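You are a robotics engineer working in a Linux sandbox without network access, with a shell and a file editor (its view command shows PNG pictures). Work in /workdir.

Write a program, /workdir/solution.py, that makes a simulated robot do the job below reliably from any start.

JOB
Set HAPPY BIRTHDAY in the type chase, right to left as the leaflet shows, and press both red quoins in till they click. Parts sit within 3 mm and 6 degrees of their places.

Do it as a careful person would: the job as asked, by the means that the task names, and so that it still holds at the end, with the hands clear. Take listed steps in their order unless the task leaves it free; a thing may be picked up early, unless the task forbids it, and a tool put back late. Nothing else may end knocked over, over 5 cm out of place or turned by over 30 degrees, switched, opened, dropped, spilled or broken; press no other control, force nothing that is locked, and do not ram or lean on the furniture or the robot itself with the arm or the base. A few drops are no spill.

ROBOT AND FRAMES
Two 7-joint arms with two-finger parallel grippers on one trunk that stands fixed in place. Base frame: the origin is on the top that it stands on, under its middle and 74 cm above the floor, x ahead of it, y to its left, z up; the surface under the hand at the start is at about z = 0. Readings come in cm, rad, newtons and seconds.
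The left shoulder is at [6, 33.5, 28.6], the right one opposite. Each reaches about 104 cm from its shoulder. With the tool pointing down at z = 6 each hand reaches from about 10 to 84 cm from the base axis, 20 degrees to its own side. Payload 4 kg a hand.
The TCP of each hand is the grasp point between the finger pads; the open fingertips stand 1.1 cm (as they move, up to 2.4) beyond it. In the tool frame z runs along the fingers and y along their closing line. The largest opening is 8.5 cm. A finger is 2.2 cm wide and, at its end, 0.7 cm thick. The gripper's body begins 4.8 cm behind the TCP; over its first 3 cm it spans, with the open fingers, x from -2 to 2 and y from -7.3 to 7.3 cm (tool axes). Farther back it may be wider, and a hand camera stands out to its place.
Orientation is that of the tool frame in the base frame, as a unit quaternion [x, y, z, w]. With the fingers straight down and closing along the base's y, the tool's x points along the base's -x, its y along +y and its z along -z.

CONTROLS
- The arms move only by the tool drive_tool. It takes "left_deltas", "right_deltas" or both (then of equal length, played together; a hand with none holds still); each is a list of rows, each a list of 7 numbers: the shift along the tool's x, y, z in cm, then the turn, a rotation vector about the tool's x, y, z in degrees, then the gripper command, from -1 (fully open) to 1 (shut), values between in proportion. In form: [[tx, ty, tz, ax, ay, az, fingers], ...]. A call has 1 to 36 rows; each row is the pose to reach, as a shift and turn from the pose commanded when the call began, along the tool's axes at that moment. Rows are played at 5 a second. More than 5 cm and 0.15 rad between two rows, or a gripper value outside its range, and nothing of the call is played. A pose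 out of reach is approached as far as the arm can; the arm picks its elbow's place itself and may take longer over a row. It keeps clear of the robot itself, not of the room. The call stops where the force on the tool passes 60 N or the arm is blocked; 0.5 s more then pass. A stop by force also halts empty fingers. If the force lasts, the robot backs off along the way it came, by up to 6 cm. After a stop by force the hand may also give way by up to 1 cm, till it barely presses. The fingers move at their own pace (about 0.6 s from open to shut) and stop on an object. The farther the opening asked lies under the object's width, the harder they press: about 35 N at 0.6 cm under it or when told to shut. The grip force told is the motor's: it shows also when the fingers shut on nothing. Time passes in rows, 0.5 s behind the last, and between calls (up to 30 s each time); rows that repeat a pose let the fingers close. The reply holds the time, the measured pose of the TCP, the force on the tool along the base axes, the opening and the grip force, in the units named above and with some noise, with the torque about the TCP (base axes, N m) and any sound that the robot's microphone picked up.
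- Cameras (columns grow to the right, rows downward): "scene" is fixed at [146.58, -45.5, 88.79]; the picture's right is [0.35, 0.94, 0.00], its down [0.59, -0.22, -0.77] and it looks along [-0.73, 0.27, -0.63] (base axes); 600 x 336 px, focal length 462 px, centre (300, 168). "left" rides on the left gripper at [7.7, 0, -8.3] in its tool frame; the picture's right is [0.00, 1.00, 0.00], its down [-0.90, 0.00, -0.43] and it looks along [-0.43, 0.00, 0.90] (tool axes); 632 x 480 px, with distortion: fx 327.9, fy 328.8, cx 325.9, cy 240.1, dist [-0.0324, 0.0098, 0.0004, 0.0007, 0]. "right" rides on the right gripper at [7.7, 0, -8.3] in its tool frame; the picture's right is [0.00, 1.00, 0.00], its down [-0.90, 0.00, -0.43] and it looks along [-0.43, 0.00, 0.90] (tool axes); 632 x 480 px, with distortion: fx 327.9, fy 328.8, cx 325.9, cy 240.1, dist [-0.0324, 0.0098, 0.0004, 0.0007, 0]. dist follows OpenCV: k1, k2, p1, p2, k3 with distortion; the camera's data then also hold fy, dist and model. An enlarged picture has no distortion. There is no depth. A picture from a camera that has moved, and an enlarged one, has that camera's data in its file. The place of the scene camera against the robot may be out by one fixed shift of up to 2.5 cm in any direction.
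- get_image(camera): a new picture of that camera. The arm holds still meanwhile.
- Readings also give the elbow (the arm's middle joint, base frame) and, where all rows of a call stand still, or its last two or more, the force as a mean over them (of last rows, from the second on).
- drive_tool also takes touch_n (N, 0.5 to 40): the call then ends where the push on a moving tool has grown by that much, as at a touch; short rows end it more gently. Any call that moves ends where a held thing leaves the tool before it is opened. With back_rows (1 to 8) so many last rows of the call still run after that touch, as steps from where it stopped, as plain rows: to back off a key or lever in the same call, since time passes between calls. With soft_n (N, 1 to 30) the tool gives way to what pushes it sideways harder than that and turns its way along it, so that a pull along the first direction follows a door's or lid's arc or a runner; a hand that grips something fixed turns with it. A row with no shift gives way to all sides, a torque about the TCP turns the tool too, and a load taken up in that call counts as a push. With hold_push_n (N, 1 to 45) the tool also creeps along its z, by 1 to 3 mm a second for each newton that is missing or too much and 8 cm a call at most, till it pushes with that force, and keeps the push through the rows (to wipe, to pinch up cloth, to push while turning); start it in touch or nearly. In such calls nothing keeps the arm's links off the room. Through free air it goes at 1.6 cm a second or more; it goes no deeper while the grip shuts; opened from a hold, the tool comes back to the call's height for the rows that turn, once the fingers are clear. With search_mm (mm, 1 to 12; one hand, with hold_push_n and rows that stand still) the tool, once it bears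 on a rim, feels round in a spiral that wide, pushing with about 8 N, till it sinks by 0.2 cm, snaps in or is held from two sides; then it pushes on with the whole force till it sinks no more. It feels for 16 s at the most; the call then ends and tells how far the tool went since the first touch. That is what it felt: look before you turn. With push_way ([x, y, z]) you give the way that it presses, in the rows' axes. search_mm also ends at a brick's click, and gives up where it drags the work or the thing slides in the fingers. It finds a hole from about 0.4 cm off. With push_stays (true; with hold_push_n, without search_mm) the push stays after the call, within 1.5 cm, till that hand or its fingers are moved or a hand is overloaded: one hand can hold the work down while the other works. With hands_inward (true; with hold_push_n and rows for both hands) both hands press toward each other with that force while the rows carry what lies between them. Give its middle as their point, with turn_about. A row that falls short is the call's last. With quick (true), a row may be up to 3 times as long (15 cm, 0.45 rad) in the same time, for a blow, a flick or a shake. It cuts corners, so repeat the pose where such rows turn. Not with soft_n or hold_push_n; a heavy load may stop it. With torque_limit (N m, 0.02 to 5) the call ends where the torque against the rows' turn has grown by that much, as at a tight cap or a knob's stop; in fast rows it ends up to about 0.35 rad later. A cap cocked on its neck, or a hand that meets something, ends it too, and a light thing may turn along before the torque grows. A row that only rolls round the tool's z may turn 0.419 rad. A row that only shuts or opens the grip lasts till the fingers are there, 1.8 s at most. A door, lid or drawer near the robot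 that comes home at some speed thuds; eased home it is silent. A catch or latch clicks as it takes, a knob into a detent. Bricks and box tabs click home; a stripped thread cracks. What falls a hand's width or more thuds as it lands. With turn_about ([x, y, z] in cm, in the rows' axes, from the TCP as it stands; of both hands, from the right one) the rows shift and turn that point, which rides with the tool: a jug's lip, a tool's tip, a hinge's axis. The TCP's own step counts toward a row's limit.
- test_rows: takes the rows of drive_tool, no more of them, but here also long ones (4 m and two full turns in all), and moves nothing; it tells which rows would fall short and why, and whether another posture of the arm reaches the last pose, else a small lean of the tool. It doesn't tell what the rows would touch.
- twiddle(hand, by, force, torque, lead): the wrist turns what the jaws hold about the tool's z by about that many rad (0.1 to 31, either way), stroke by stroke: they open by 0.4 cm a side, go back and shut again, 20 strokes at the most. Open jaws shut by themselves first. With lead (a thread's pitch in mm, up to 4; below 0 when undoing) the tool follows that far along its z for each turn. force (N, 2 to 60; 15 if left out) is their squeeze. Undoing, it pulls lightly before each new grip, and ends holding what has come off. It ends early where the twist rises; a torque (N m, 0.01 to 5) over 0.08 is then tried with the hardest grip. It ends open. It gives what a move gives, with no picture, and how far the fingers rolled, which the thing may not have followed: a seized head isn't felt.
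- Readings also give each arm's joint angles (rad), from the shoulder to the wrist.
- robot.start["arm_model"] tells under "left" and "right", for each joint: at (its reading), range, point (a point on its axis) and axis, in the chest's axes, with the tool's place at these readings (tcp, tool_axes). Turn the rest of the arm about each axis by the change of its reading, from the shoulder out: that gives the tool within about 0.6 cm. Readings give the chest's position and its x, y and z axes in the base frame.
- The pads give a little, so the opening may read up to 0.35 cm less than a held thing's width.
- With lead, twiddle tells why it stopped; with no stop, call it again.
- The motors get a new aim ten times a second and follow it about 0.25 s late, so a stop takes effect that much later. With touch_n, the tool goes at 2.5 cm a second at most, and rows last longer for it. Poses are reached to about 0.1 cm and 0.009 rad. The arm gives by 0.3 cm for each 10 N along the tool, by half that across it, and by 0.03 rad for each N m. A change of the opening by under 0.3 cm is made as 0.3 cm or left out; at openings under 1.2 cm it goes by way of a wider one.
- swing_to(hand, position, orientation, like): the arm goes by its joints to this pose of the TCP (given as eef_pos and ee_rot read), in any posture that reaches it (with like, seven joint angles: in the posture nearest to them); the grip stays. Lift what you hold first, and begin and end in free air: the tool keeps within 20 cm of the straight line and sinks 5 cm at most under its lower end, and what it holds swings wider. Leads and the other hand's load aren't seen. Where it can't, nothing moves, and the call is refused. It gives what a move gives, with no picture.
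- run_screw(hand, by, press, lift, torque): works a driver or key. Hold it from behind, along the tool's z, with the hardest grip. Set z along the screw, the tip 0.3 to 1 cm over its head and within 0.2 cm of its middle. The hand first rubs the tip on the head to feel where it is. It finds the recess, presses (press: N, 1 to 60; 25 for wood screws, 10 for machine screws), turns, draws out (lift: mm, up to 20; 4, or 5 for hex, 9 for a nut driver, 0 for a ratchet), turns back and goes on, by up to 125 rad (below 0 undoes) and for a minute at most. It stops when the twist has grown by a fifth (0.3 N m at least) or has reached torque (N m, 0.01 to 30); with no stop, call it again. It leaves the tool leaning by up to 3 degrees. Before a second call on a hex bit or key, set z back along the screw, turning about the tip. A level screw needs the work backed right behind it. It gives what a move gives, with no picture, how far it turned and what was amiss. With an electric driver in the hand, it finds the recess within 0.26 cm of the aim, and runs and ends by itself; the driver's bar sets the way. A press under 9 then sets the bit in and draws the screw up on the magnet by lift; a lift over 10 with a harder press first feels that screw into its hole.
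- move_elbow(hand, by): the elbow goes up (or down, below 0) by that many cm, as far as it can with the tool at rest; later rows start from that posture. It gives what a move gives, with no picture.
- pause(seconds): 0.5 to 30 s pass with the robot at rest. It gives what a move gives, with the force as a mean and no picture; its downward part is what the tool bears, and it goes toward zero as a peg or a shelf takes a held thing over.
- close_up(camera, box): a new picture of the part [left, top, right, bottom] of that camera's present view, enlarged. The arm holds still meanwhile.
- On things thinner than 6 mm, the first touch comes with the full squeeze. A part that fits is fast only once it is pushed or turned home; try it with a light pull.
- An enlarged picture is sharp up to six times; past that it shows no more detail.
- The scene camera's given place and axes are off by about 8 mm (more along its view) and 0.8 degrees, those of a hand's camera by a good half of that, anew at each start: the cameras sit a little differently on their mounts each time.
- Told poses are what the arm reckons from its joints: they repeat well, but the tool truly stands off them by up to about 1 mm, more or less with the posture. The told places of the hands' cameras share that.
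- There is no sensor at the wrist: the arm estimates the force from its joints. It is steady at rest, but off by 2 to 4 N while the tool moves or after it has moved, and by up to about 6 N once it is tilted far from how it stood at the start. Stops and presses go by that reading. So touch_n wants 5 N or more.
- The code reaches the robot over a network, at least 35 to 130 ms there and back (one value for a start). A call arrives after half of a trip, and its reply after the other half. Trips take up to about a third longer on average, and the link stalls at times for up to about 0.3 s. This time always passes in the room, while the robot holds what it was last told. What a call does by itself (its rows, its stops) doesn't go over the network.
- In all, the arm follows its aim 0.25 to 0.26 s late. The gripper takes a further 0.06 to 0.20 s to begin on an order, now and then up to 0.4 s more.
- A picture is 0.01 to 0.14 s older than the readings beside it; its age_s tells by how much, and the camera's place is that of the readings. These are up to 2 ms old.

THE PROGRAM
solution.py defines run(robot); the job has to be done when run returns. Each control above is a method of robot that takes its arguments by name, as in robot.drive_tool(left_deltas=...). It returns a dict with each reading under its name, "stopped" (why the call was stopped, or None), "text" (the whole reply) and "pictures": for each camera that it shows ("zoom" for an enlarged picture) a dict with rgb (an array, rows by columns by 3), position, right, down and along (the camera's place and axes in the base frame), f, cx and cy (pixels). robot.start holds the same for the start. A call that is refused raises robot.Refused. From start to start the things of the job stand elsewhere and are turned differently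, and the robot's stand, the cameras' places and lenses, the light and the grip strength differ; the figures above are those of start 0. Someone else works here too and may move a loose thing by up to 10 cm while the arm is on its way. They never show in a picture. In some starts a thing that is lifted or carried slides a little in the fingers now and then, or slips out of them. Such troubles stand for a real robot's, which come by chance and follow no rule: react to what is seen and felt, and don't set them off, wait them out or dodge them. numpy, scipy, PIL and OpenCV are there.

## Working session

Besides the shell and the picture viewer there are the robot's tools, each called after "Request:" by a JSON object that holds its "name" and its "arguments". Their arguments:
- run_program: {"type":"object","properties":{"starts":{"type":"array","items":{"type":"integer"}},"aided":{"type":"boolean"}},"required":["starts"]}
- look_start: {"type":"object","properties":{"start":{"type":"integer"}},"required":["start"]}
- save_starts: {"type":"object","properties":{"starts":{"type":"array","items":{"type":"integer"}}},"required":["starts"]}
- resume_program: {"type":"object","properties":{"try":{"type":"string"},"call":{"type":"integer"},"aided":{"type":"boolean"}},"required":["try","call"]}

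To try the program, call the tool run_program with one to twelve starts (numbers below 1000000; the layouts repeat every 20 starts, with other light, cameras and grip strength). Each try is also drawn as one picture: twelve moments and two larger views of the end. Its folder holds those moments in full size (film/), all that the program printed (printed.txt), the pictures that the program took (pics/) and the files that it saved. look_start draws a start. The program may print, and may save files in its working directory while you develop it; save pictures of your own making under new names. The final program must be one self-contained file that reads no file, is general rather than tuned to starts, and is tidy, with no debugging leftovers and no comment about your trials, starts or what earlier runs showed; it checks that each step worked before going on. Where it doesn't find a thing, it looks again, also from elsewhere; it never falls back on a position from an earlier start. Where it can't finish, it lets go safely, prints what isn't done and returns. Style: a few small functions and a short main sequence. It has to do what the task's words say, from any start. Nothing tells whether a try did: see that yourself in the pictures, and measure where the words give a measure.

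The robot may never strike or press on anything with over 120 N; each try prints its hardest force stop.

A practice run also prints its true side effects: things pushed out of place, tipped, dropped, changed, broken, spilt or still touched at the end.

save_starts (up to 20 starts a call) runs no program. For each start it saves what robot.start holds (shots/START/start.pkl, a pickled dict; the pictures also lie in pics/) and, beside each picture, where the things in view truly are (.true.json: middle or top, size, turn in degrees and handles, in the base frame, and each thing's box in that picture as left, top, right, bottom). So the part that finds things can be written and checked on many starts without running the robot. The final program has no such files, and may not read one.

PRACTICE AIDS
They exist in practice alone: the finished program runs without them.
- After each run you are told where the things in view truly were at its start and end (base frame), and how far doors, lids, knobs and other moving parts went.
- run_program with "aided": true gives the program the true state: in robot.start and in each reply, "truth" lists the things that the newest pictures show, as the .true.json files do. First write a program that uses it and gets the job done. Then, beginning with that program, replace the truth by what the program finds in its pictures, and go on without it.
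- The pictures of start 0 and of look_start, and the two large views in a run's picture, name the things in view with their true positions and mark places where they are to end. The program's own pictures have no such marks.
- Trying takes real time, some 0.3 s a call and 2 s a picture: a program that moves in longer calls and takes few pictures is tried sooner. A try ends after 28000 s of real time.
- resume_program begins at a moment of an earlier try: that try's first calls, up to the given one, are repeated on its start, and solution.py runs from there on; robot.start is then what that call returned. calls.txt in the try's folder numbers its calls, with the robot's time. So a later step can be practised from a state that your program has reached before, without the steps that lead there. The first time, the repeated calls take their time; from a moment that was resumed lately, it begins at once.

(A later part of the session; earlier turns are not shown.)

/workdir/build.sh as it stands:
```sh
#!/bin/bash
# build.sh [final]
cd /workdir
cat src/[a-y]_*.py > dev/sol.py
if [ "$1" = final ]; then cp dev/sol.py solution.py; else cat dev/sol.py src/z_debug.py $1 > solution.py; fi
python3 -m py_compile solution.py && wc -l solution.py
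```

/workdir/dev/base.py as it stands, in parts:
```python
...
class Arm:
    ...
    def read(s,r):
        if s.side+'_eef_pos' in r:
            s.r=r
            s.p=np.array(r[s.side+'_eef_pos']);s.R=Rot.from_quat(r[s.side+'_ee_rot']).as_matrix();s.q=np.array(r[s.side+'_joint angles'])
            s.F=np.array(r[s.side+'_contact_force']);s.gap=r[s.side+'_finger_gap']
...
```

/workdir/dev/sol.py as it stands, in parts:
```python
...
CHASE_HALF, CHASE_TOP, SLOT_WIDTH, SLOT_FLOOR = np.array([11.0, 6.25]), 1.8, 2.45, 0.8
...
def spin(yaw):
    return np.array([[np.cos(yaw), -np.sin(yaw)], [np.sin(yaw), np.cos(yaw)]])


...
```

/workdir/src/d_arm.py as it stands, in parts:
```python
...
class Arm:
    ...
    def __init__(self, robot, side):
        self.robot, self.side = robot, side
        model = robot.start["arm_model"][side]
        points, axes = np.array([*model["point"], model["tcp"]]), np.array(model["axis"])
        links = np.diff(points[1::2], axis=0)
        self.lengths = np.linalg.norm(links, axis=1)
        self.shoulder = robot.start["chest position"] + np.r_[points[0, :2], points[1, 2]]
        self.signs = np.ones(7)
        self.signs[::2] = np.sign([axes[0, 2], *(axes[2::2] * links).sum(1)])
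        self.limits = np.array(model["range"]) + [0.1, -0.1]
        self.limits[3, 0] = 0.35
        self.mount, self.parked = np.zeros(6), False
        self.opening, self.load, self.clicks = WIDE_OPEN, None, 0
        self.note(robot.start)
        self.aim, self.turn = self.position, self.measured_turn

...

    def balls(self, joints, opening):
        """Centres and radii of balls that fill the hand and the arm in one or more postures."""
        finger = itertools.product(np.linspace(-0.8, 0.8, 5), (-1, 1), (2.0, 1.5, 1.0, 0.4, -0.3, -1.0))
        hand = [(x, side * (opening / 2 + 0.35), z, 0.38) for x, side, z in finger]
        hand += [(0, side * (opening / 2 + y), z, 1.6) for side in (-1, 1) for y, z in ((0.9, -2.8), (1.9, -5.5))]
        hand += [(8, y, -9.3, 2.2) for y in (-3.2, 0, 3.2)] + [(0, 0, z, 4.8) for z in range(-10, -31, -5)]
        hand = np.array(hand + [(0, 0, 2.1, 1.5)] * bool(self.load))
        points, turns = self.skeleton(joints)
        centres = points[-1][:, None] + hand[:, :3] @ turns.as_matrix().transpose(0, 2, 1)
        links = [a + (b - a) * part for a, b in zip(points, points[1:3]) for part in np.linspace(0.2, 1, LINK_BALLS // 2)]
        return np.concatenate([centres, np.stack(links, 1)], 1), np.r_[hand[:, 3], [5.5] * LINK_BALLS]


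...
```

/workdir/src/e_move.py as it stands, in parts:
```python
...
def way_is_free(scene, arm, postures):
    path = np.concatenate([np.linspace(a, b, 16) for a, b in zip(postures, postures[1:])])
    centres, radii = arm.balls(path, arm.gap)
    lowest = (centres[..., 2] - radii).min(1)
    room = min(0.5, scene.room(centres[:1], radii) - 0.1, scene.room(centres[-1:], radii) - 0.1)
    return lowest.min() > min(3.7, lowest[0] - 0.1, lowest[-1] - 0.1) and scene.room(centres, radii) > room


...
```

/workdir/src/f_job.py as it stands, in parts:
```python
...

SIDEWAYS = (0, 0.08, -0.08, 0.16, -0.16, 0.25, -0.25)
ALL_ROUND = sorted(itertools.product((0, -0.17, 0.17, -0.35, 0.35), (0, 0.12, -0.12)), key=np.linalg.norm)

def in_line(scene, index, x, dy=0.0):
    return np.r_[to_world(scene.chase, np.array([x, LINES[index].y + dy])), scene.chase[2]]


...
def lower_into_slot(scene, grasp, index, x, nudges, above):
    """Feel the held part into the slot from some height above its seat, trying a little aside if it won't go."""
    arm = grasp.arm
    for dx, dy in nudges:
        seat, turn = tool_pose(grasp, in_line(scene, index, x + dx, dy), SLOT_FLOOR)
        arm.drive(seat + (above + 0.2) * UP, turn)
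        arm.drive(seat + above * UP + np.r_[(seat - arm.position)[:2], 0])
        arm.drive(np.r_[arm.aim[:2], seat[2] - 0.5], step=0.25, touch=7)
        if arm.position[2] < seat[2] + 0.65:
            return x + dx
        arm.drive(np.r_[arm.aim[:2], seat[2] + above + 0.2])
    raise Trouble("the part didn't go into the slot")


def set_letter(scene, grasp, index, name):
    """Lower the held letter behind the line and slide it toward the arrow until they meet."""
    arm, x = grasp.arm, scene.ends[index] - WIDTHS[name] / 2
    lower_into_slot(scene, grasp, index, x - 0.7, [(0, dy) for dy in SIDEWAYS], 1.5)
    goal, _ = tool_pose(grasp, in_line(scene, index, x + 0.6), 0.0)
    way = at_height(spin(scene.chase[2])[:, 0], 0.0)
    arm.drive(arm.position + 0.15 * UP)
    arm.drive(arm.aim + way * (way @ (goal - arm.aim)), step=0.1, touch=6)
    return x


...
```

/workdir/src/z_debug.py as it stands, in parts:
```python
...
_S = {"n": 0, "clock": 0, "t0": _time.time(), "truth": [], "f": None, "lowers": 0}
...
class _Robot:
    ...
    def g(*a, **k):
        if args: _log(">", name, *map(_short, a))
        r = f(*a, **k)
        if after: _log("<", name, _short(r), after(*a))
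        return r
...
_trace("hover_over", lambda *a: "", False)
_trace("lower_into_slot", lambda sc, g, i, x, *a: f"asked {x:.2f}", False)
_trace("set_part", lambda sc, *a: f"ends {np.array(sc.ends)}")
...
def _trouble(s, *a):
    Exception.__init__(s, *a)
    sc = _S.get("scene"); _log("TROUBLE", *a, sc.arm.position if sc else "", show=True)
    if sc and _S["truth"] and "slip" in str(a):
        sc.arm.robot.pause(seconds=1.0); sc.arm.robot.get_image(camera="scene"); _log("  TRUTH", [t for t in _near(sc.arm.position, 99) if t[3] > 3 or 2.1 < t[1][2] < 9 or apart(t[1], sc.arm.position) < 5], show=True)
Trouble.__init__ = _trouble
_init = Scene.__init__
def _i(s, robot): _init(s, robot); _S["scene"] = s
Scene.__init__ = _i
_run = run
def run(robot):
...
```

```bash
cd /workdir && dev/lg 017_start4 | cut -c1-200 | grep -v "aim_camera\|> approach\|> set_part\|> bring\|hover_over" | head -120
```

```text
[   0    0.0     0] > survey 
[  10   11.9     9] < survey None chase [29.   -9.5   4.75] leaflet [60.   -3.5   4.68] table [ -6.5 -68. ] [78. 55.] [34.99 11.15] [ 35.24 -28.85] [ 40.24 -27.85] [ 44.24 -15.85] [34.85 29.26] [  8.8
[  10   11.9     9] > calibrate  right
[  19   32.7    21] < calibrate None [28.97 -9.9   4.71] [ 0.05 -0.11 -0.94] [-0.11  0.02  0.4 ]
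[  19   32.7    21] > calibrate  left
[  28   73.5    42] < calibrate None [ 29.12 -10.02   4.71] [-0.47  0.25 -0.33] [ 0.33 -0.24  0.39]
[  50   89.4    61] < approach (G(left tw180 ln0 sh0.33 pl1.1 direct) H[ 43.99 -16.04  45.91]b0.0m0.04) 
[  57  104.1    72] < measure_chase None [ 29.14 -10.04] 269.96 HELD H off [ 0.13  0.05 -0.05] yaw -90.0 tilt 0
[  76  123.5    88] < lower_into_slot 4.00 asked 4.00
[  81  129.5    94]   verify H[ 31.86 -14.73 -89.75]b0.8m0.07 [-0.08  0.01  0.01]
[  81  129.5    94] < set_part None ends [3.78 8.08]
[  86  135.4    98] < approach (G(left tw0 ln0 sh-0.23 pl1.1 direct) A[11.12  5.26 -7.35]b0.0m0.04) 
[  93  155.5   113] < measure_chase None [ 29.13 -10.03] 269.88 HELD A off [-0.2  -0.05  0.04] yaw -90.0 tilt 0
[ 104  167.5   122] < lower_into_slot 2.06 asked 2.06
[ 109  173.3   127]   verify A[ 31.9  -12.79 -90.81]b0.8m0.08 [-0.02 -0.   -0.01]
[ 109  173.3   127] < set_part None ends [1.74 8.08]
[ 114  176.2   130] < approach (G(left tw0 ln0 sh-0.43 pl1.1 direct) P[  18.84  -14.41 -127.09]b0.0m0.05) 
[ 121  184.7   136] < measure_chase None [ 29.13 -10.03] 269.87 HELD P off [0.1  0.01 0.07] yaw -91.0 tilt 0
[ 124  189.0   139] < lower_into_slot 0.22 asked 0.22
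[ 129  194.5   144]   verify P[ 31.93 -10.92 -89.32]b0.8m0.07 [0.   0.03 0.01]
[ 129  194.5   144] < set_part None ends [0.07 8.08]
[ 143  208.2   156] < approach (G(left tw0 ln0 sh-0.43 pl1.1 direct) P[  34.28   28.57 -132.97]b0.0m0.04) 
[ 150  219.9   165] < measure_chase None [ 29.12 -10.  ] 269.92 HELD P off [0.09 0.01 0.05] yaw -91.0 tilt 0
[ 161  231.8   175] < lower_into_slot -1.45 asked -1.45
[ 166  237.7   180]   verify P[ 31.96  -9.27 -89.25]b0.8m0.07 [ 0.04 -0.02  0.01]
[ 166  237.7   180] < set_part None ends [-1.56  8.08]
[ 171  240.9   183] < approach (G(left tw0 ln0 sh-0.28 pl1.1 direct) Y[  17.62   -9.76 -136.36]b0.0m0.02) 
[ 178  249.2   189] < measure_chase None [ 29.13 -10.03] 269.90 HELD Y off [ 0.07 -0.05  0.07] yaw -90.0 tilt 0
[ 189  261.1   198] < lower_into_slot -3.23 asked -3.23
[ 194  266.8   203]   verify Y[ 31.94  -7.5  -89.7 ]b0.8m0.08 [0.01 0.01 0.01]
[ 194  266.8   203] < set_part None ends [-3.51  8.08]
[ 199  269.6   206] < approach (G(left tw180 ln0 sh0.25 pl1.1 direct) quoin[ 14.1  -16.19  71.44]b0.0m0.00) 
[ 206  285.4   218] < measure_chase None [ 29.13 -10.04] 269.91 HELD quoin off [ 0.13  0.09 -0.04] yaw 90.0 tilt 0
[ 217  299.5   230] < lower_into_slot -4.57 asked -4.57
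[ 220  301.5   232] < set_part None ends [-5.62  8.08]
[ 220  301.5   232] > press_quoin  0
[ 227  308.5   237]   TEXT drive_tool ['heard: snap']
[ 233  314.8   243] < approach (G(left tw0 ln0 sh-0.37 pl1.1 direct) B[ 34.77 -29.28  77.72]b0.0m0.03) 
[ 240  331.6   257] < measure_chase None [ 29.1  -10.01] 269.89 HELD B off [-0.05  0.01  0.02] yaw -89.0 tilt 0
[ 243  335.8   260] < lower_into_slot 6.50 asked 6.50
[ 248  341.4   265]   verify B[ 26.31 -17.28 -90.08]b0.8m0.07 [ 0.03 -0.08  0.  ]
[ 248  341.4   265] < set_part None ends [-5.62  6.4 ]
[ 250  357.5   273]   REFUSED swing_to right [16.99 27.07  8.35] it found no way there; nothing moved
[ 252  360.2   274]   REFUSED swing_to right [16.99 27.07  8.35] it found no way there; nothing moved
[ 253  360.2   274]   REFUSED swing_to right [16.99 27.07  8.35] it found no way there; nothing moved
[ 255  362.0   275]   REFUSED swing_to right [16.99 27.07  8.35] it found no way there; nothing moved
[ 260  373.8   282] < approach (G(right tw0 ln0 sh-0.75 pl1.1 direct) I[ 16.12  27.38 160.59]b0.0m0.04) 
[ 267  388.2   294] < measure_chase None [28.98 -9.89] 270.03 HELD I off [-0.01 -0.08  0.02] yaw -90.0 tilt 1
[ 270  392.3   297] < lower_into_slot 5.20 asked 5.20
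[ 275  397.9   302]   verify I[ 26.14 -15.76 -89.1 ]b0.8m0.10 [-0.04  0.03  0.02]
[ 275  397.9   302] < set_part None ends [-5.62  5.37]
[ 281  409.1   309] < approach (G(left tw0 ln0 sh-0.36 pl1.1 direct) R[  8.66 -11.52  -4.38]b0.0m0.05) 
[ 288  429.0   324] < measure_chase None [ 29.09 -10.  ] 269.89 HELD R off [-0.19  0.03 -0.01] yaw -90.0 tilt 0
[ 291  433.4   328] < lower_into_slot 3.78 asked 3.78
[ 296  439.3   333]   verify R[ 26.35 -14.44 -89.61]b0.8m0.08 [0.06 0.04 0.01]
[ 296  439.3   333] < set_part None ends [-5.62  3.55]
[ 301  449.1   339] < approach (G(left tw180 ln0 sh0.41 pl1.1 direct) T[ 34.88  11.31 -41.49]b0.0m0.03) 
[ 308  457.3   345] < measure_chase None [ 29.13 -10.01] 269.89 HELD T off [ 0.1  -0.01  0.09] yaw -90.0 tilt 0
[ 319  469.5   355] < lower_into_slot 2.00 asked 2.00
[ 324  475.5   360]   verify T[ 26.37 -12.7  -90.1 ]b0.8m0.06 [0.05 0.02 0.  ]
[ 324  475.5   360] < set_part None ends [-5.62  1.84]
[ 329  480.2   364] < approach (G(left tw180 ln0 sh0.33 pl1.1 direct) H[  20.84  -36.74 -129.17]b0.0m0.04) 
[ 336  490.1   371] < measure_chase None [ 29.15 -10.02] 269.91 HELD H off [-0.04  0.05  0.06] yaw -90.0 tilt 0
[ 347  501.8   380] < lower_into_slot 0.22 asked 0.22
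[ 352  507.4   386]   verify H[ 26.31 -10.9  -90.82]b0.8m0.06 [-0.03  0.04 -0.01]
[ 352  507.4   386] < set_part None ends [-5.62 -0.03]
[ 358  520.4   393] < approach (G(right tw180 ln0 sh0.30 pl1.1 direct) D[ 16.11  16.36 143.34]b0.0m0.06) 
[ 365  537.7   406] < measure_chase None [28.94 -9.87] 270.04 HELD D off [0.05 0.04 0.04] yaw -90.0 tilt 1
[ 368  542.0   410] < lower_into_slot -1.68 asked -1.68
[ 373  548.8   416]   verify D[ 26.18  -8.8  -89.87]b0.8m0.08 [0.04 0.09 0.  ]
[ 373  548.8   416] < set_part None ends [-5.62 -2.03]
[ 378  555.3   420] < approach (G(right tw0 ln0 sh-0.23 pl1.1 direct) A[ 39.74 -28.13 143.7 ]b0.0m0.02) 
[ 385  566.4   429] < measure_chase None [28.95 -9.9 ] 270.06 HELD A off [-0.07 -0.02 -0.02] yaw -90.0 tilt 0
[ 392  574.4   435] < lower_into_slot -3.75 asked -3.75
[ 397  580.4   440]   verify A[ 26.13  -6.85 -90.22]b0.8m0.05 [-0.02  0.01 -0.  ]
[ 397  580.4   440] < set_part None ends [-5.62 -4.08]
[ 402  586.1   444] < approach (G(right tw180 ln0 sh0.28 pl1.1 direct) Y[22.55 12.33 27.21]b0.0m0.02) 
[ 409  598.2   453] < measure_chase None [28.95 -9.93] 270.07 HELD Y off [-0.09  0.   -0.08] yaw -90.0 tilt 0
[ 412  602.4   456] < lower_into_slot -5.75 asked -5.75
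[ 417  609.6   463]   verify Y[ 26.14  -4.78 -90.16]b0.8m0.04 [ 0.   0.1 -0. ]
[ 417  609.6   463] < set_part None ends [-5.62 -6.12]
[ 419  624.9   470]   REFUSED swing_to left [ 14.52 -28.64   8.35] it found no way there; nothing moved
[ 421  628.8   472]   REFUSED swing_to left [ 14.52 -28.64   8.35] it found no way there; nothing moved
[ 422  628.8   472]   REFUSED swing_to left [ 14.52 -28.64   8.35] it found no way there; nothing moved
[ 424  631.2   473]   REFUSED swing_to left [ 14.52 -28.64   8.35] it found no way there; nothing moved
[ 425  631.2   473]   REFUSED swing_to left [ 14.52 -28.64   8.35] it found no way there; nothing moved
[ 427  637.2   476]   REFUSED swing_to left [ 14.52 -28.64   8.35] it found no way there; nothing moved
[ 428  637.2   476]   REFUSED swing_to left [ 14.52 -28.64   8.35] it found no way there; nothing moved
[ 430  640.7   477]   REFUSED swing_to left [ 14.52 -28.64   8.35] it found no way there; nothing moved
[ 431  640.7   478]   REFUSED swing_to left [ 14.44 -28.88   8.35] it found no way there; nothing moved
[ 433  642.7   478]   REFUSED swing_to left [ 14.44 -28.88   8.35] it found no way there; nothing moved
[ 434  642.7   479]   REFUSED swing_to left [ 14.44 -28.88   8.35] it found no way there; nothing moved
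[ 436  645.3   480]   REFUSED swing_to left [ 14.44 -28.88   8.35] it found no way there; nothing moved
[ 437  645.3   480]   REFUSED swing_to left [ 14.04 -28.74   8.18] it found no way there; nothing moved
[ 438  645.3   480]   REFUSED swing_to left [ 15.39 -27.16  13.22] it found no way there; nothing moved
[ 443  648.6   483] < approach (G(left tw0 ln-15 sh0.00 pl1.2 fetch) quoin[  14.39  -28.94 -108.7 ]b0.0m0.01) 
[ 448  654.8   486] > put_down  [26.14 -2.81  4.71]
[ 448  654.8   487] TROUBLE no place was found to put the quoin down [ 14.49 -28.55   8.27]
[ 448  654.8   487] > back_off  [26.14 -2.81  4.71]
[ 449  656.3   488] > put_down  [26.14 -2.81  4.71]
[ 449  656.3   489] TROUBLE no place was found to put the quoin down [ 14.48 -28.56   9.19]
[ 449  656.3   489] > back_off  [26.14 -2.81  4.71]
[ 450  657.6   490] > put_down  [26.14 -2.81  4.71]
[ 450  657.6   490] TROUBLE no place was found to put the quoin down [ 14.51 -28.56   9.18]
[ 450  657.6   490] > back_off  [26.14 -2.81  4.71]
[ 451  658.9   491] > put_down  [26.14 -2.81  4.71]
[ 451  658.9   492] TROUBLE no place was found to put the quoin down [ 14.51 -28.56   9.18]
[ 451  658.9   492] > back_off  [26.14 -2.81  4.71]
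[ 452  660.2   493] > put_down  [26.14 -2.81  4.71]
[ 452  660.2   493] TROUBLE no place was found to put the quoin down [ 14.51 -28.56   9.18]
[ 452  660.2   493] > back_off  [26.14 -2.81  4.71]
[ 453  661.5   494] > put_down  [26.14 -2.81  4.71]
[ 453  661.5   495] TROUBLE no place was found to put the quoin down [ 14.51 -28.56   9.18]
[ 453  661.5   495] > back_off  [26.14 -2.81  4.71]
[ 454  662.8   496] > put_down  [26.14 -2.81  4.71]
[ 454  662.8   496] TROUBLE no place was found to put the quoin down [ 14.51 -28.56   9.18]
[ 454  662.8   496] > back_off  [26.14 -2.81  4.71]
[ 455  664.1   497] > put_down  [26.14 -2.81  4.71]
[ 455  664.1   498] TROUBLE no place was found to put the quoin down [ 14.51 -28.56   9.18]
[ 455  664.1   498] END [6, 8] 1
```

View /workdir/runs/017_start4/film.png

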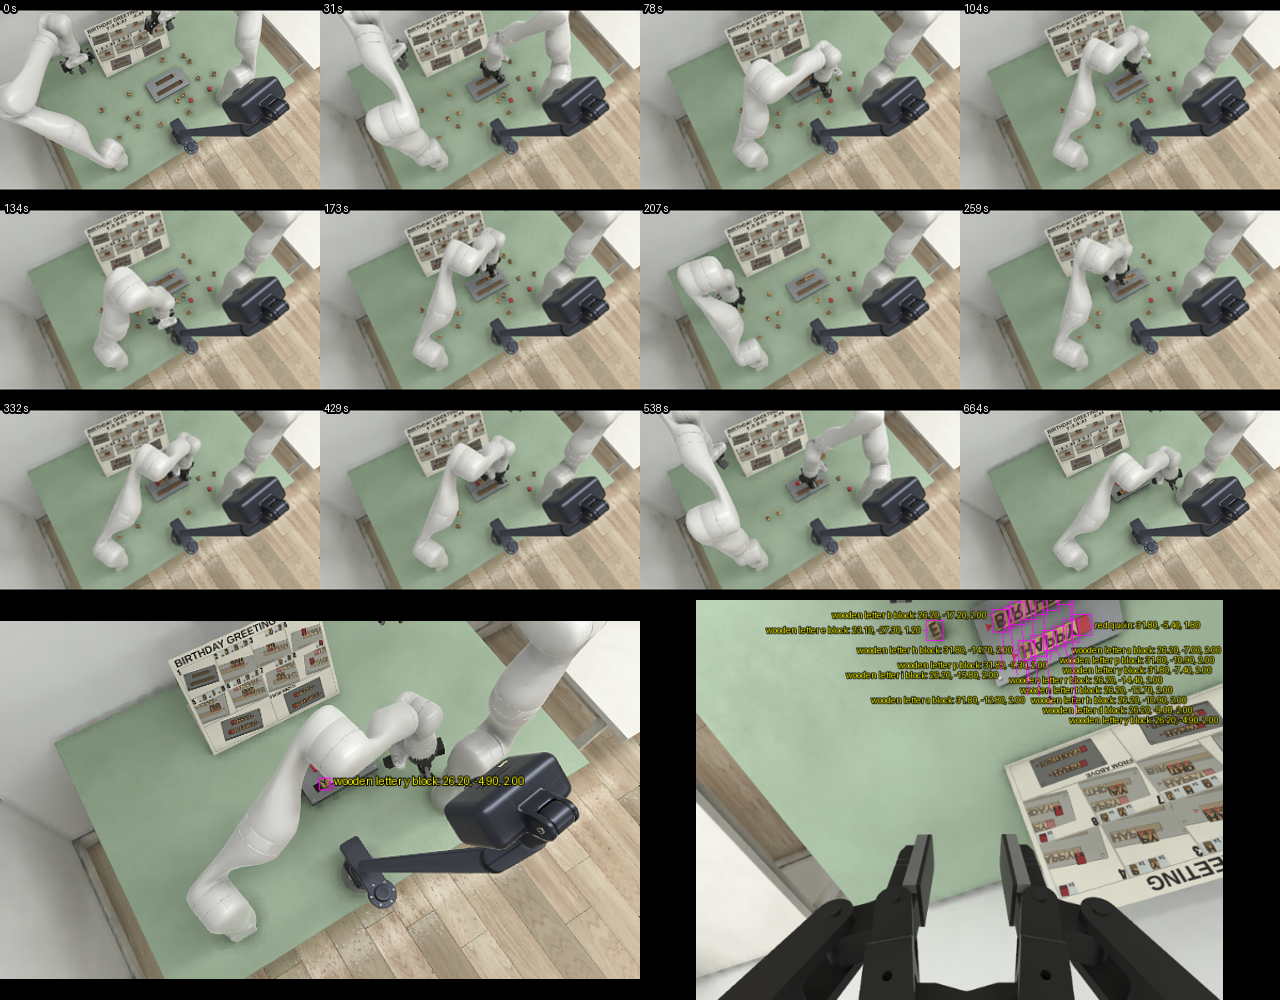

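```bash
cd /workdir && dev/lg 017_start4 all | awk '/measure_chase/{f=1} f{print} /verify|press_quoin/{f=0}' | grep "measure_chase\|t7\|t6\|verify" | cut -c22-170 | head -90
```

```text
 measure_chase None [ 29.14 -10.04] 269.96 HELD H off [ 0.13  0.05 -0.05] yaw -90.0 tilt 0
   drive l [ 31.94 -13.75   3.85] at [ 0.03 -0.02  1.55] F [-0.6  0.4  0.9] gap 2.4 TOUCH t7
   drive l [ 31.95 -13.74   3.85] at [-0.02 -0.01  1.54] F [-1.2  0.7  1.7] gap 2.4 TOUCH t7
   drive l [ 31.86 -13.74   3.85] at [-0.04 -0.02  1.43] F [0.9 0.3 0. ] gap 2.4 TOUCH t7
   drive l [ 32.11 -13.73   3.85] at [-0.   -0.02  1.52] F [0.  1.9 0.4] gap 2.4 TOUCH t7
   drive l [ 31.78 -13.73   3.85] at [-0.01  0.07  0.54] F [0.2 0.9 1.2] gap 2.4 TOUCH t7
   drive l [ 31.77 -15.01   4.54] at [ 0.    0.57 -0.02] F [0.  3.3 0.4] gap 2.4 TOUCH t6
 verify H[ 31.86 -14.73 -89.75]b0.8m0.07 [-0.08  0.01  0.01]
 measure_chase None [ 29.13 -10.03] 269.88 HELD A off [-0.2  -0.05  0.04] yaw -90.0 tilt 0
   drive l [ 31.91 -11.9    3.85] at [-0.05 -0.06  1.4 ] F [-0.1 -0.6  0.8] gap 2.4 TOUCH t7
   drive l [ 31.97 -11.91   3.85] at [ 0.01 -0.03  1.49] F [-0.8 -0.6  0.8] gap 2.4 TOUCH t7
   drive l [ 31.81 -11.85   3.85] at [-0.    0.01  0.5 ] F [-0.3 -0.2  1.7] gap 2.4 TOUCH t7
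   drive l [ 31.81 -13.16   4.5 ] at [ 0.03  0.48 -0.02] F [ 0.5  3.8 -0.3] gap 2.4 TOUCH t6
 verify A[ 31.9  -12.79 -90.81]b0.8m0.08 [-0.02 -0.   -0.01]
 measure_chase None [ 29.13 -10.03] 269.87 HELD P off [0.1  0.01 0.07] yaw -91.0 tilt 0
   drive l [31.88 -9.86  3.85] at [-0.03  0.01  0.49] F [0.6 2.  2.2] gap 2.4 TOUCH t7
   drive l [ 31.85 -11.12   4.49] at [ 0.    0.68 -0.06] F [-0.2  3.4 -0.3] gap 2.4 TOUCH t6
 verify P[ 31.93 -10.92 -89.32]b0.8m0.07 [0.   0.03 0.01]
 measure_chase None [ 29.12 -10.  ] 269.92 HELD P off [0.09 0.01 0.05] yaw -91.0 tilt 0
   drive l [31.94 -8.17  3.85] at [ 0.05 -0.02  1.46] F [0.7 2.5 2.1] gap 2.4 TOUCH t7
   drive l [32.07 -8.1   3.85] at [ 0.01 -0.01  1.46] F [-0.2  0.7  2. ] gap 2.4 TOUCH t7
   drive l [31.88 -8.18  3.85] at [-0.04 -0.01  0.46] F [1.8 1.8 2.1] gap 2.4 TOUCH t7
   drive l [31.84 -9.42  4.46] at [ 0.01  0.61 -0.01] F [ 0.7  4.2 -0.2] gap 2.4 TOUCH t6
 verify P[ 31.96  -9.27 -89.25]b0.8m0.07 [ 0.04 -0.02  0.01]
 measure_chase None [ 29.13 -10.03] 269.90 HELD Y off [ 0.07 -0.05  0.07] yaw -90.0 tilt 0
   drive l [31.94 -6.53  3.85] at [ 0.05 -0.04  1.47] F [-0.3  0.8  1.3] gap 2.4 TOUCH t7
   drive l [32.07 -6.53  3.85] at [ 0.05 -0.02  1.47] F [-0.7  1.8  2.8] gap 2.4 TOUCH t7
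   drive l [31.86 -6.55  3.85] at [-0.    0.01  0.47] F [-0.2  1.9  1.8] gap 2.4 TOUCH t7
   drive l [31.86 -7.83  4.47] at [ 0.02  0.67 -0.05] F [-0.4  2.7  0.3] gap 2.4 TOUCH t6
 verify Y[ 31.94  -7.5  -89.7 ]b0.8m0.08 [0.01 0.01 0.01]
 measure_chase None [ 29.13 -10.04] 269.91 HELD quoin off [ 0.13  0.09 -0.04] yaw 90.0 tilt 0
   drive l [31.97 -5.31  3.85] at [ 0.01 -0.01  1.3 ] F [-1.   1.2 -0.1] gap 2.4 TOUCH t7
   drive l [32.03 -5.19  3.85] at [-0.05 -0.04  1.31] F [-0.7  0.8  1.2] gap 2.4 TOUCH t7
   drive l [31.82 -5.24  3.85] at [-0.01 -0.02  0.63] F [0.2 0.2 1.3] gap 2.4 TOUCH t7
 measure_chase None [ 29.1  -10.01] 269.89 HELD B off [-0.05  0.01  0.02] yaw -89.0 tilt 0
   drive l [ 26.29 -16.22   3.85] at [-0.05  0.01  0.48] F [0.2 0.6 1.1] gap 2.4 TOUCH t7
   drive l [ 26.24 -17.43   4.48] at [0.   0.51 0.04] F [-0.4  3.2  0. ] gap 2.4 TOUCH t6
 verify B[ 26.31 -17.28 -90.08]b0.8m0.07 [ 0.03 -0.08  0.  ]
 measure_chase None [28.98 -9.89] 270.03 HELD I off [-0.01 -0.08  0.02] yaw -90.0 tilt 1
   drive r [ 26.2  -14.35   3.85] at [0.02 0.01 0.5 ] F [2.8 0.  1.5] gap 2.4 TOUCH t7
   drive r [ 26.22 -15.64   4.5 ] at [ 0.01  0.53 -0.03] F [ 1.3  1.6 -0.7] gap 2.4 TOUCH t6
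 verify I[ 26.14 -15.76 -89.1 ]b0.8m0.10 [-0.04  0.03  0.02]
 measure_chase None [ 29.09 -10.  ] 269.89 HELD R off [-0.19  0.03 -0.01] yaw -90.0 tilt 0
   drive l [ 26.29 -13.45   3.85] at [-0.03  0.03  0.52] F [-1.4  0.7  0.7] gap 2.4 TOUCH t7
   drive l [ 26.26 -14.72   4.52] at [ 0.    0.48 -0.01] F [-1.1  2.8 -2.4] gap 2.4 TOUCH t6
 verify R[ 26.35 -14.44 -89.61]b0.8m0.08 [0.06 0.04 0.01]
 measure_chase None [ 29.13 -10.01] 269.89 HELD T off [ 0.1  -0.01  0.09] yaw -90.0 tilt 0
   drive l [ 26.34 -11.69   3.85] at [-0.04 -0.09  1.38] F [-0.3  1.1  1.5] gap 2.4 TOUCH t7
   drive l [ 26.45 -11.67   3.85] at [ 0.   -0.04  1.46] F [0.3 0.4 0.4] gap 2.4 TOUCH t7
   drive l [ 26.23 -11.66   3.85] at [0.   0.04 0.46] F [-0.4  0.5  0.9] gap 2.4 TOUCH t7
   drive l [ 26.23 -12.91   4.46] at [0.02 0.47 0.  ] F [ 0.4  2.7 -0.8] gap 2.4 TOUCH t6
 verify T[ 26.37 -12.7  -90.1 ]b0.8m0.06 [0.05 0.02 0.  ]
 measure_chase None [ 29.15 -10.02] 269.91 HELD H off [-0.04  0.05  0.06] yaw -90.0 tilt 0
   drive l [26.34 -9.98  3.85] at [-0.05 -0.04  1.44] F [-0.4  1.5  0.4] gap 2.4 TOUCH t7
   drive l [26.38 -9.9   3.85] at [0.02 0.01 1.49] F [1.4 2.2 2.3] gap 2.4 TOUCH t7
   drive l [26.3  -9.93  3.85] at [-0.03 -0.01  0.48] F [-0.8  0.6  1.8] gap 2.4 TOUCH t7
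   drive l [ 26.27 -11.21   4.48] at [-0.01  0.62  0.01] F [-0.3  4.4  0. ] gap 2.4 TOUCH t6
 verify H[ 26.31 -10.9  -90.82]b0.8m0.06 [-0.03  0.04 -0.01]
 measure_chase None [28.94 -9.87] 270.04 HELD D off [0.05 0.04 0.04] yaw -90.0 tilt 1
   drive r [26.18 -7.9   3.85] at [0.03 0.03 0.44] F [ 2.3 -1.8 -0.8] gap 2.4 TOUCH t7
   drive r [26.21 -9.19  4.44] at [0.04 0.29 0.08] F [ 2.2  4.3 -2.7] gap 2.4  t6
 verify D[ 26.18  -8.8  -89.87]b0.8m0.08 [0.04 0.09 0.  ]
 measure_chase None [28.95 -9.9 ] 270.06 HELD A off [-0.07 -0.02 -0.02] yaw -90.0 tilt 0
   drive r [26.1  -5.93  3.85] at [-0.02  0.02  1.51] F [ 1.  -0.2  0.6] gap 2.4 TOUCH t7
   drive r [26.24 -5.95  3.85] at [-0.02  0.    0.5 ] F [ 0.2 -0.3  0.3] gap 2.4 TOUCH t7
   drive r [26.22 -7.23  4.5 ] at [0.01 0.2  0.06] F [ 0.8  3.5 -1.4] gap 2.4  t6
 verify A[ 26.13  -6.85 -90.22]b0.8m0.05 [-0.02  0.01 -0.  ]
 measure_chase None [28.95 -9.93] 270.07 HELD Y off [-0.09  0.   -0.08] yaw -90.0 tilt 0
   drive r [26.11 -3.88  3.85] at [ 0.11 -0.    0.52] F [ 3.  -0.8 -0.1] gap 2.4 TOUCH t7
   drive r [26.22 -5.2   4.52] at [0.01 0.25 0.06] F [ 1.2  5.  -2.3] gap 2.4  t6
 verify Y[ 26.14  -4.78 -90.16]b0.8m0.04 [ 0.   0.1 -0. ]
```

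```bash
cd /workdir && dev/lg 017_start0 all | awk '/measure_chase/{f=1} f{print} /verify|press_quoin/{f=0}' | grep "measure_chase\|t7\|t6\|verify" | cut -c22-170 | head -40; dev/lg 017_start0 | head -30 | cut -c1-180
```

```text
 measure_chase None [55.05 -5.97] 0.09 HELD H off [0.02 0.03 0.02] yaw 0.0 tilt 0
   drive r [58.75 -3.17  3.85] at [0.02 0.01 0.49] F [ 1.   0.1 -2. ] gap 2.4 TOUCH t7
   drive r [60.02 -3.16  4.49] at [-0.62  0.01 -0.04] F [-1.9 -0.4 -1.3] gap 2.4 TOUCH t6
 verify H[59.8  -3.14  0.02]b0.8m0.06 [ 0.05  0.02 -0.  ]
 measure_chase None [55.08 -5.96] 0.06 HELD A off [-0.04 -0.04  0.02] yaw 0.0 tilt 0
   drive r [56.97 -3.17  3.85] at [0.01 0.01 0.49] F [-0.4 -1.5 -0.6] gap 2.4 TOUCH t7
   drive r [58.27 -3.16  4.49] at [-0.67  0.01 -0.12] F [-0.8 -0.7 -1.2] gap 2.4 TOUCH t6
 verify A[57.85 -3.13  0.  ]b0.8m0.10 [-0.05  0.03 -0.  ]
 measure_chase None [55.11 -5.99] 0.08 HELD P off [ 0.01 -0.04  0.01] yaw 0.0 tilt 0
   drive r [54.94 -3.16  3.85] at [-0.02  0.    0.48] F [-1.1 -1.3 -0.3] gap 2.4 TOUCH t7
   drive r [56.2  -3.16  4.48] at [-0.64 -0.02 -0.05] F [-1.  -0.3 -1.7] gap 2.4 TOUCH t6
 verify P[56.03 -3.17  0.35]b0.8m0.09 [0.   0.02 0.  ]
 measure_chase None [55.1  -5.96] 0.09 HELD P off [0.12 0.   0.03] yaw 0.0 tilt 0
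   drive r [53.22 -3.2   3.85] at [ 0.05 -0.02  0.48] F [-0.1 -0.9  0.2] gap 2.4 TOUCH t7
   drive r [54.56 -3.22  4.48] at [-0.57  0.03 -0.07] F [-2.1 -1.6 -1.5] gap 2.4 TOUCH t6
 verify P[54.32 -3.2   0.86]b0.8m0.09 [-0.07 -0.03  0.01]
 measure_chase None [55.12 -5.96] 0.11 HELD Y off [ 0.05  0.03 -0.06] yaw 0.0 tilt 0
   drive r [51.54 -3.17  3.85] at [0.01 0.03 0.51] F [-0.6 -0.1 -1. ] gap 2.4 TOUCH t7
   drive r [52.87 -3.14  4.51] at [-0.58  0.02  0.03] F [-2.9 -1.1 -1.5] gap 2.4 TOUCH t6
 verify Y[52.54 -3.16  0.12]b0.8m0.05 [-0.01  0.01  0.  ]
[   0    0.0     0] > survey 
[  10   10.9     9] < survey None chase [55.5 -6.   0. ] leaflet [56.  26.   0.1] table [ -8. -43.] [118.   42.5] [ 41.3  -23.02] [42.3  -2.52] [50.8   6.48] [ 51.55 -42.52] [ 54.0
[  10   10.9     9] > calibrate  left
[  10   10.9     9] > aim_camera  [50.5 -6. ] 18 (left) [ 0.  -0.3  0.3] (0 0.30)
[  13   16.1    12] > aim_camera  [59.5 -6. ] 18 (left) [ 0.  -0.3  0.3] (0 0.30)
[  15   18.0    13] > aim_camera  [60.5 -6. ] 18 (left) [3.14 2.84 3.44] (0 0.30)
[  17   26.2    18] > aim_camera  [51.5 -6. ] 18 (left) [3.14 2.84 3.44] (0 0.30)
[  19   27.9    19] < calibrate None [54.89 -6.1  -0.  ] [ 0.12  0.17 -0.13] [ 0.11 -0.09  0.4 ]
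[  19   27.9    19] > calibrate  right
[  19   27.9    19] > aim_camera  [49.89 -6.09] 18 (right) [-0.  -0.3  0.3] (0 0.30)
[  22   40.5    26] > aim_camera  [58.89 -6.1 ] 18 (right) [-0.  -0.3  0.3] (0 0.30)
[  24   42.2    27] > aim_camera  [59.89 -6.1 ] 18 (right) [3.14 2.84 3.44] (0 0.30)
[  26   51.3    32] > aim_camera  [50.89 -6.09] 18 (right) [3.14 2.84 3.44] (0 0.30)
[  28   52.9    33] < calibrate None [55.07 -5.98  0.  ] [ 0.12 -0.08  0.17] [-0.17  0.05 -0.72]
[  28   52.9    33] > bring  0
[  28   52.9    33] > aim_camera  [42.3  -2.52  0.  ] 28
[  38   54.6    41] > approach  H [59.78 -3.17  0.  ]
[  40   63.2    44] < hover_over (G(right tw0 ln0 sh-0.33 pl1.1 direct) H[ 53.74 -17.37 104.57]b0.0m0.04) 
[  43   63.2    46] < approach (G(right tw0 ln0 sh-0.33 pl1.1 direct) H[ 53.72 -17.39 104.57]b0.0m0.04) 
[  48   69.6    49] > set_part  0 [59.78 -3.17  0.  ]
[  50   82.5    61] < measure_chase None [55.05 -5.97] 0.09 HELD H off [0.02 0.03 0.02] yaw 0.0 tilt 0
[  53   86.8    65] < lower_into_slot 4.00 asked 4.00
[  58   92.5    69]   verify H[59.8  -3.14  0.02]b0.8m0.06 [ 0.05  0.02 -0.  ]
[  58   92.5    69] < set_part None ends [3.84 8.08]
[  58   92.5    69] > bring  0
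[  58   92.5    69] > approach  A [57.86 -3.17  0.  ]
[  60   95.8    71] < hover_over (G(right tw0 ln0 sh-0.23 pl1.1 direct) A[42.   -3.1  -5.78]b0.0m0.02) 
[  63   95.8    72] < approach (G(right tw0 ln0 sh-0.23 pl1.1 direct) A[42.03 -3.09 -5.94]b0.0m0.03) 
[  68  102.0    76] > set_part  0 [57.86 -3.17  0.  ]
[  70  104.2    78] < measure_chase None [55.08 -5.96] 0.06 HELD A off [-0.04 -0.04  0.02] yaw 0.0 tilt 0
```

```bash
cd /workdir
python3 - <<'E'
p='/workdir/src/d_arm.py';s=open(p).read()
s=s.replace('def balls(self, joints, opening):','def balls(self, joints, opening, loaded=False):').replace('[(0, 0, 2.1, 1.5)] * bool(self.load)','[(0, 0, 2.1, 1.5)] * loaded')
s=s.replace('self.mount, self.parked = np.zeros(6), False','self.mount, self.sideways, self.parked = np.zeros(6), 0.0, False')
open(p,'w').write(s)
p='/workdir/src/e_move.py';s=open(p).read()
s=s.replace('arm.balls(path, arm.gap)','arm.balls(path, arm.gap, bool(arm.load))')
open(p,'w').write(s)
p='/workdir/src/f_job.py';s=open(p).read()
s=s.replace('''in_line(scene, index, x + dx, dy), SLOT_FLOOR)''','''in_line(scene, index, x + dx, arm.sideways + dy), SLOT_FLOOR)''')
s=s.replace('''        if arm.position[2] < seat[2] + 0.65:
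''','''        if arm.position[2] < seat[2] + 0.65:
            arm.sideways += dy + spin(scene.chase[2])[:, 1] @ (arm.position - seat)[:2] / 2
''')
s=s.replace('SIDEWAYS = (0, 0.08, -0.08, 0.16, -0.16, 0.25, -0.25)','SIDEWAYS = (0, 0.1, -0.1, 0.2, -0.2, 0.05, -0.05, 0.3, -0.3)')
s=s.replace('(0, -0.17, 0.17, -0.35, 0.35), (0, 0.12, -0.12)','(0, -0.15, 0.15, -0.3, 0.3), (0, 0.1, -0.1)')
s=s.replace('in_line(scene, index, x + 0.6), 0.0)','in_line(scene, index, x + 1.3), 0.0)')
open(p,'w').write(s)
p='/workdir/src/z_debug.py';s=open(p).read()
s=s.replace('''show=True)
    if sc and _S["truth"] and''','''show=True)
    if sc:
        robots = [arm.robot for arm in sc.arms]
        for arm in sc.arms: arm.robot = None
        state = dict(sc.__dict__, arms=[dict(arm.__dict__, load=None) for arm in sc.arms], arm=sc.arms.index(sc.arm), parts=[p.__dict__ for p in sc.parts])
        _pickle.dump(state, open(f"state{_S['n']}.pkl", "wb"))
        for arm, r in zip(sc.arms, robots): arm.robot = r
    if sc and _S["truth"] and''')
s=s.replace('''lambda sc, g, i, x, *a: f"asked {x:.2f}"''','''lambda sc, g, i, x, *a: f"asked {x:.2f} sideways {g.arm.sideways:.2f}"''')
open(p,'w').write(s)
E
./build.sh
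```

```text
1110 solution.py
```

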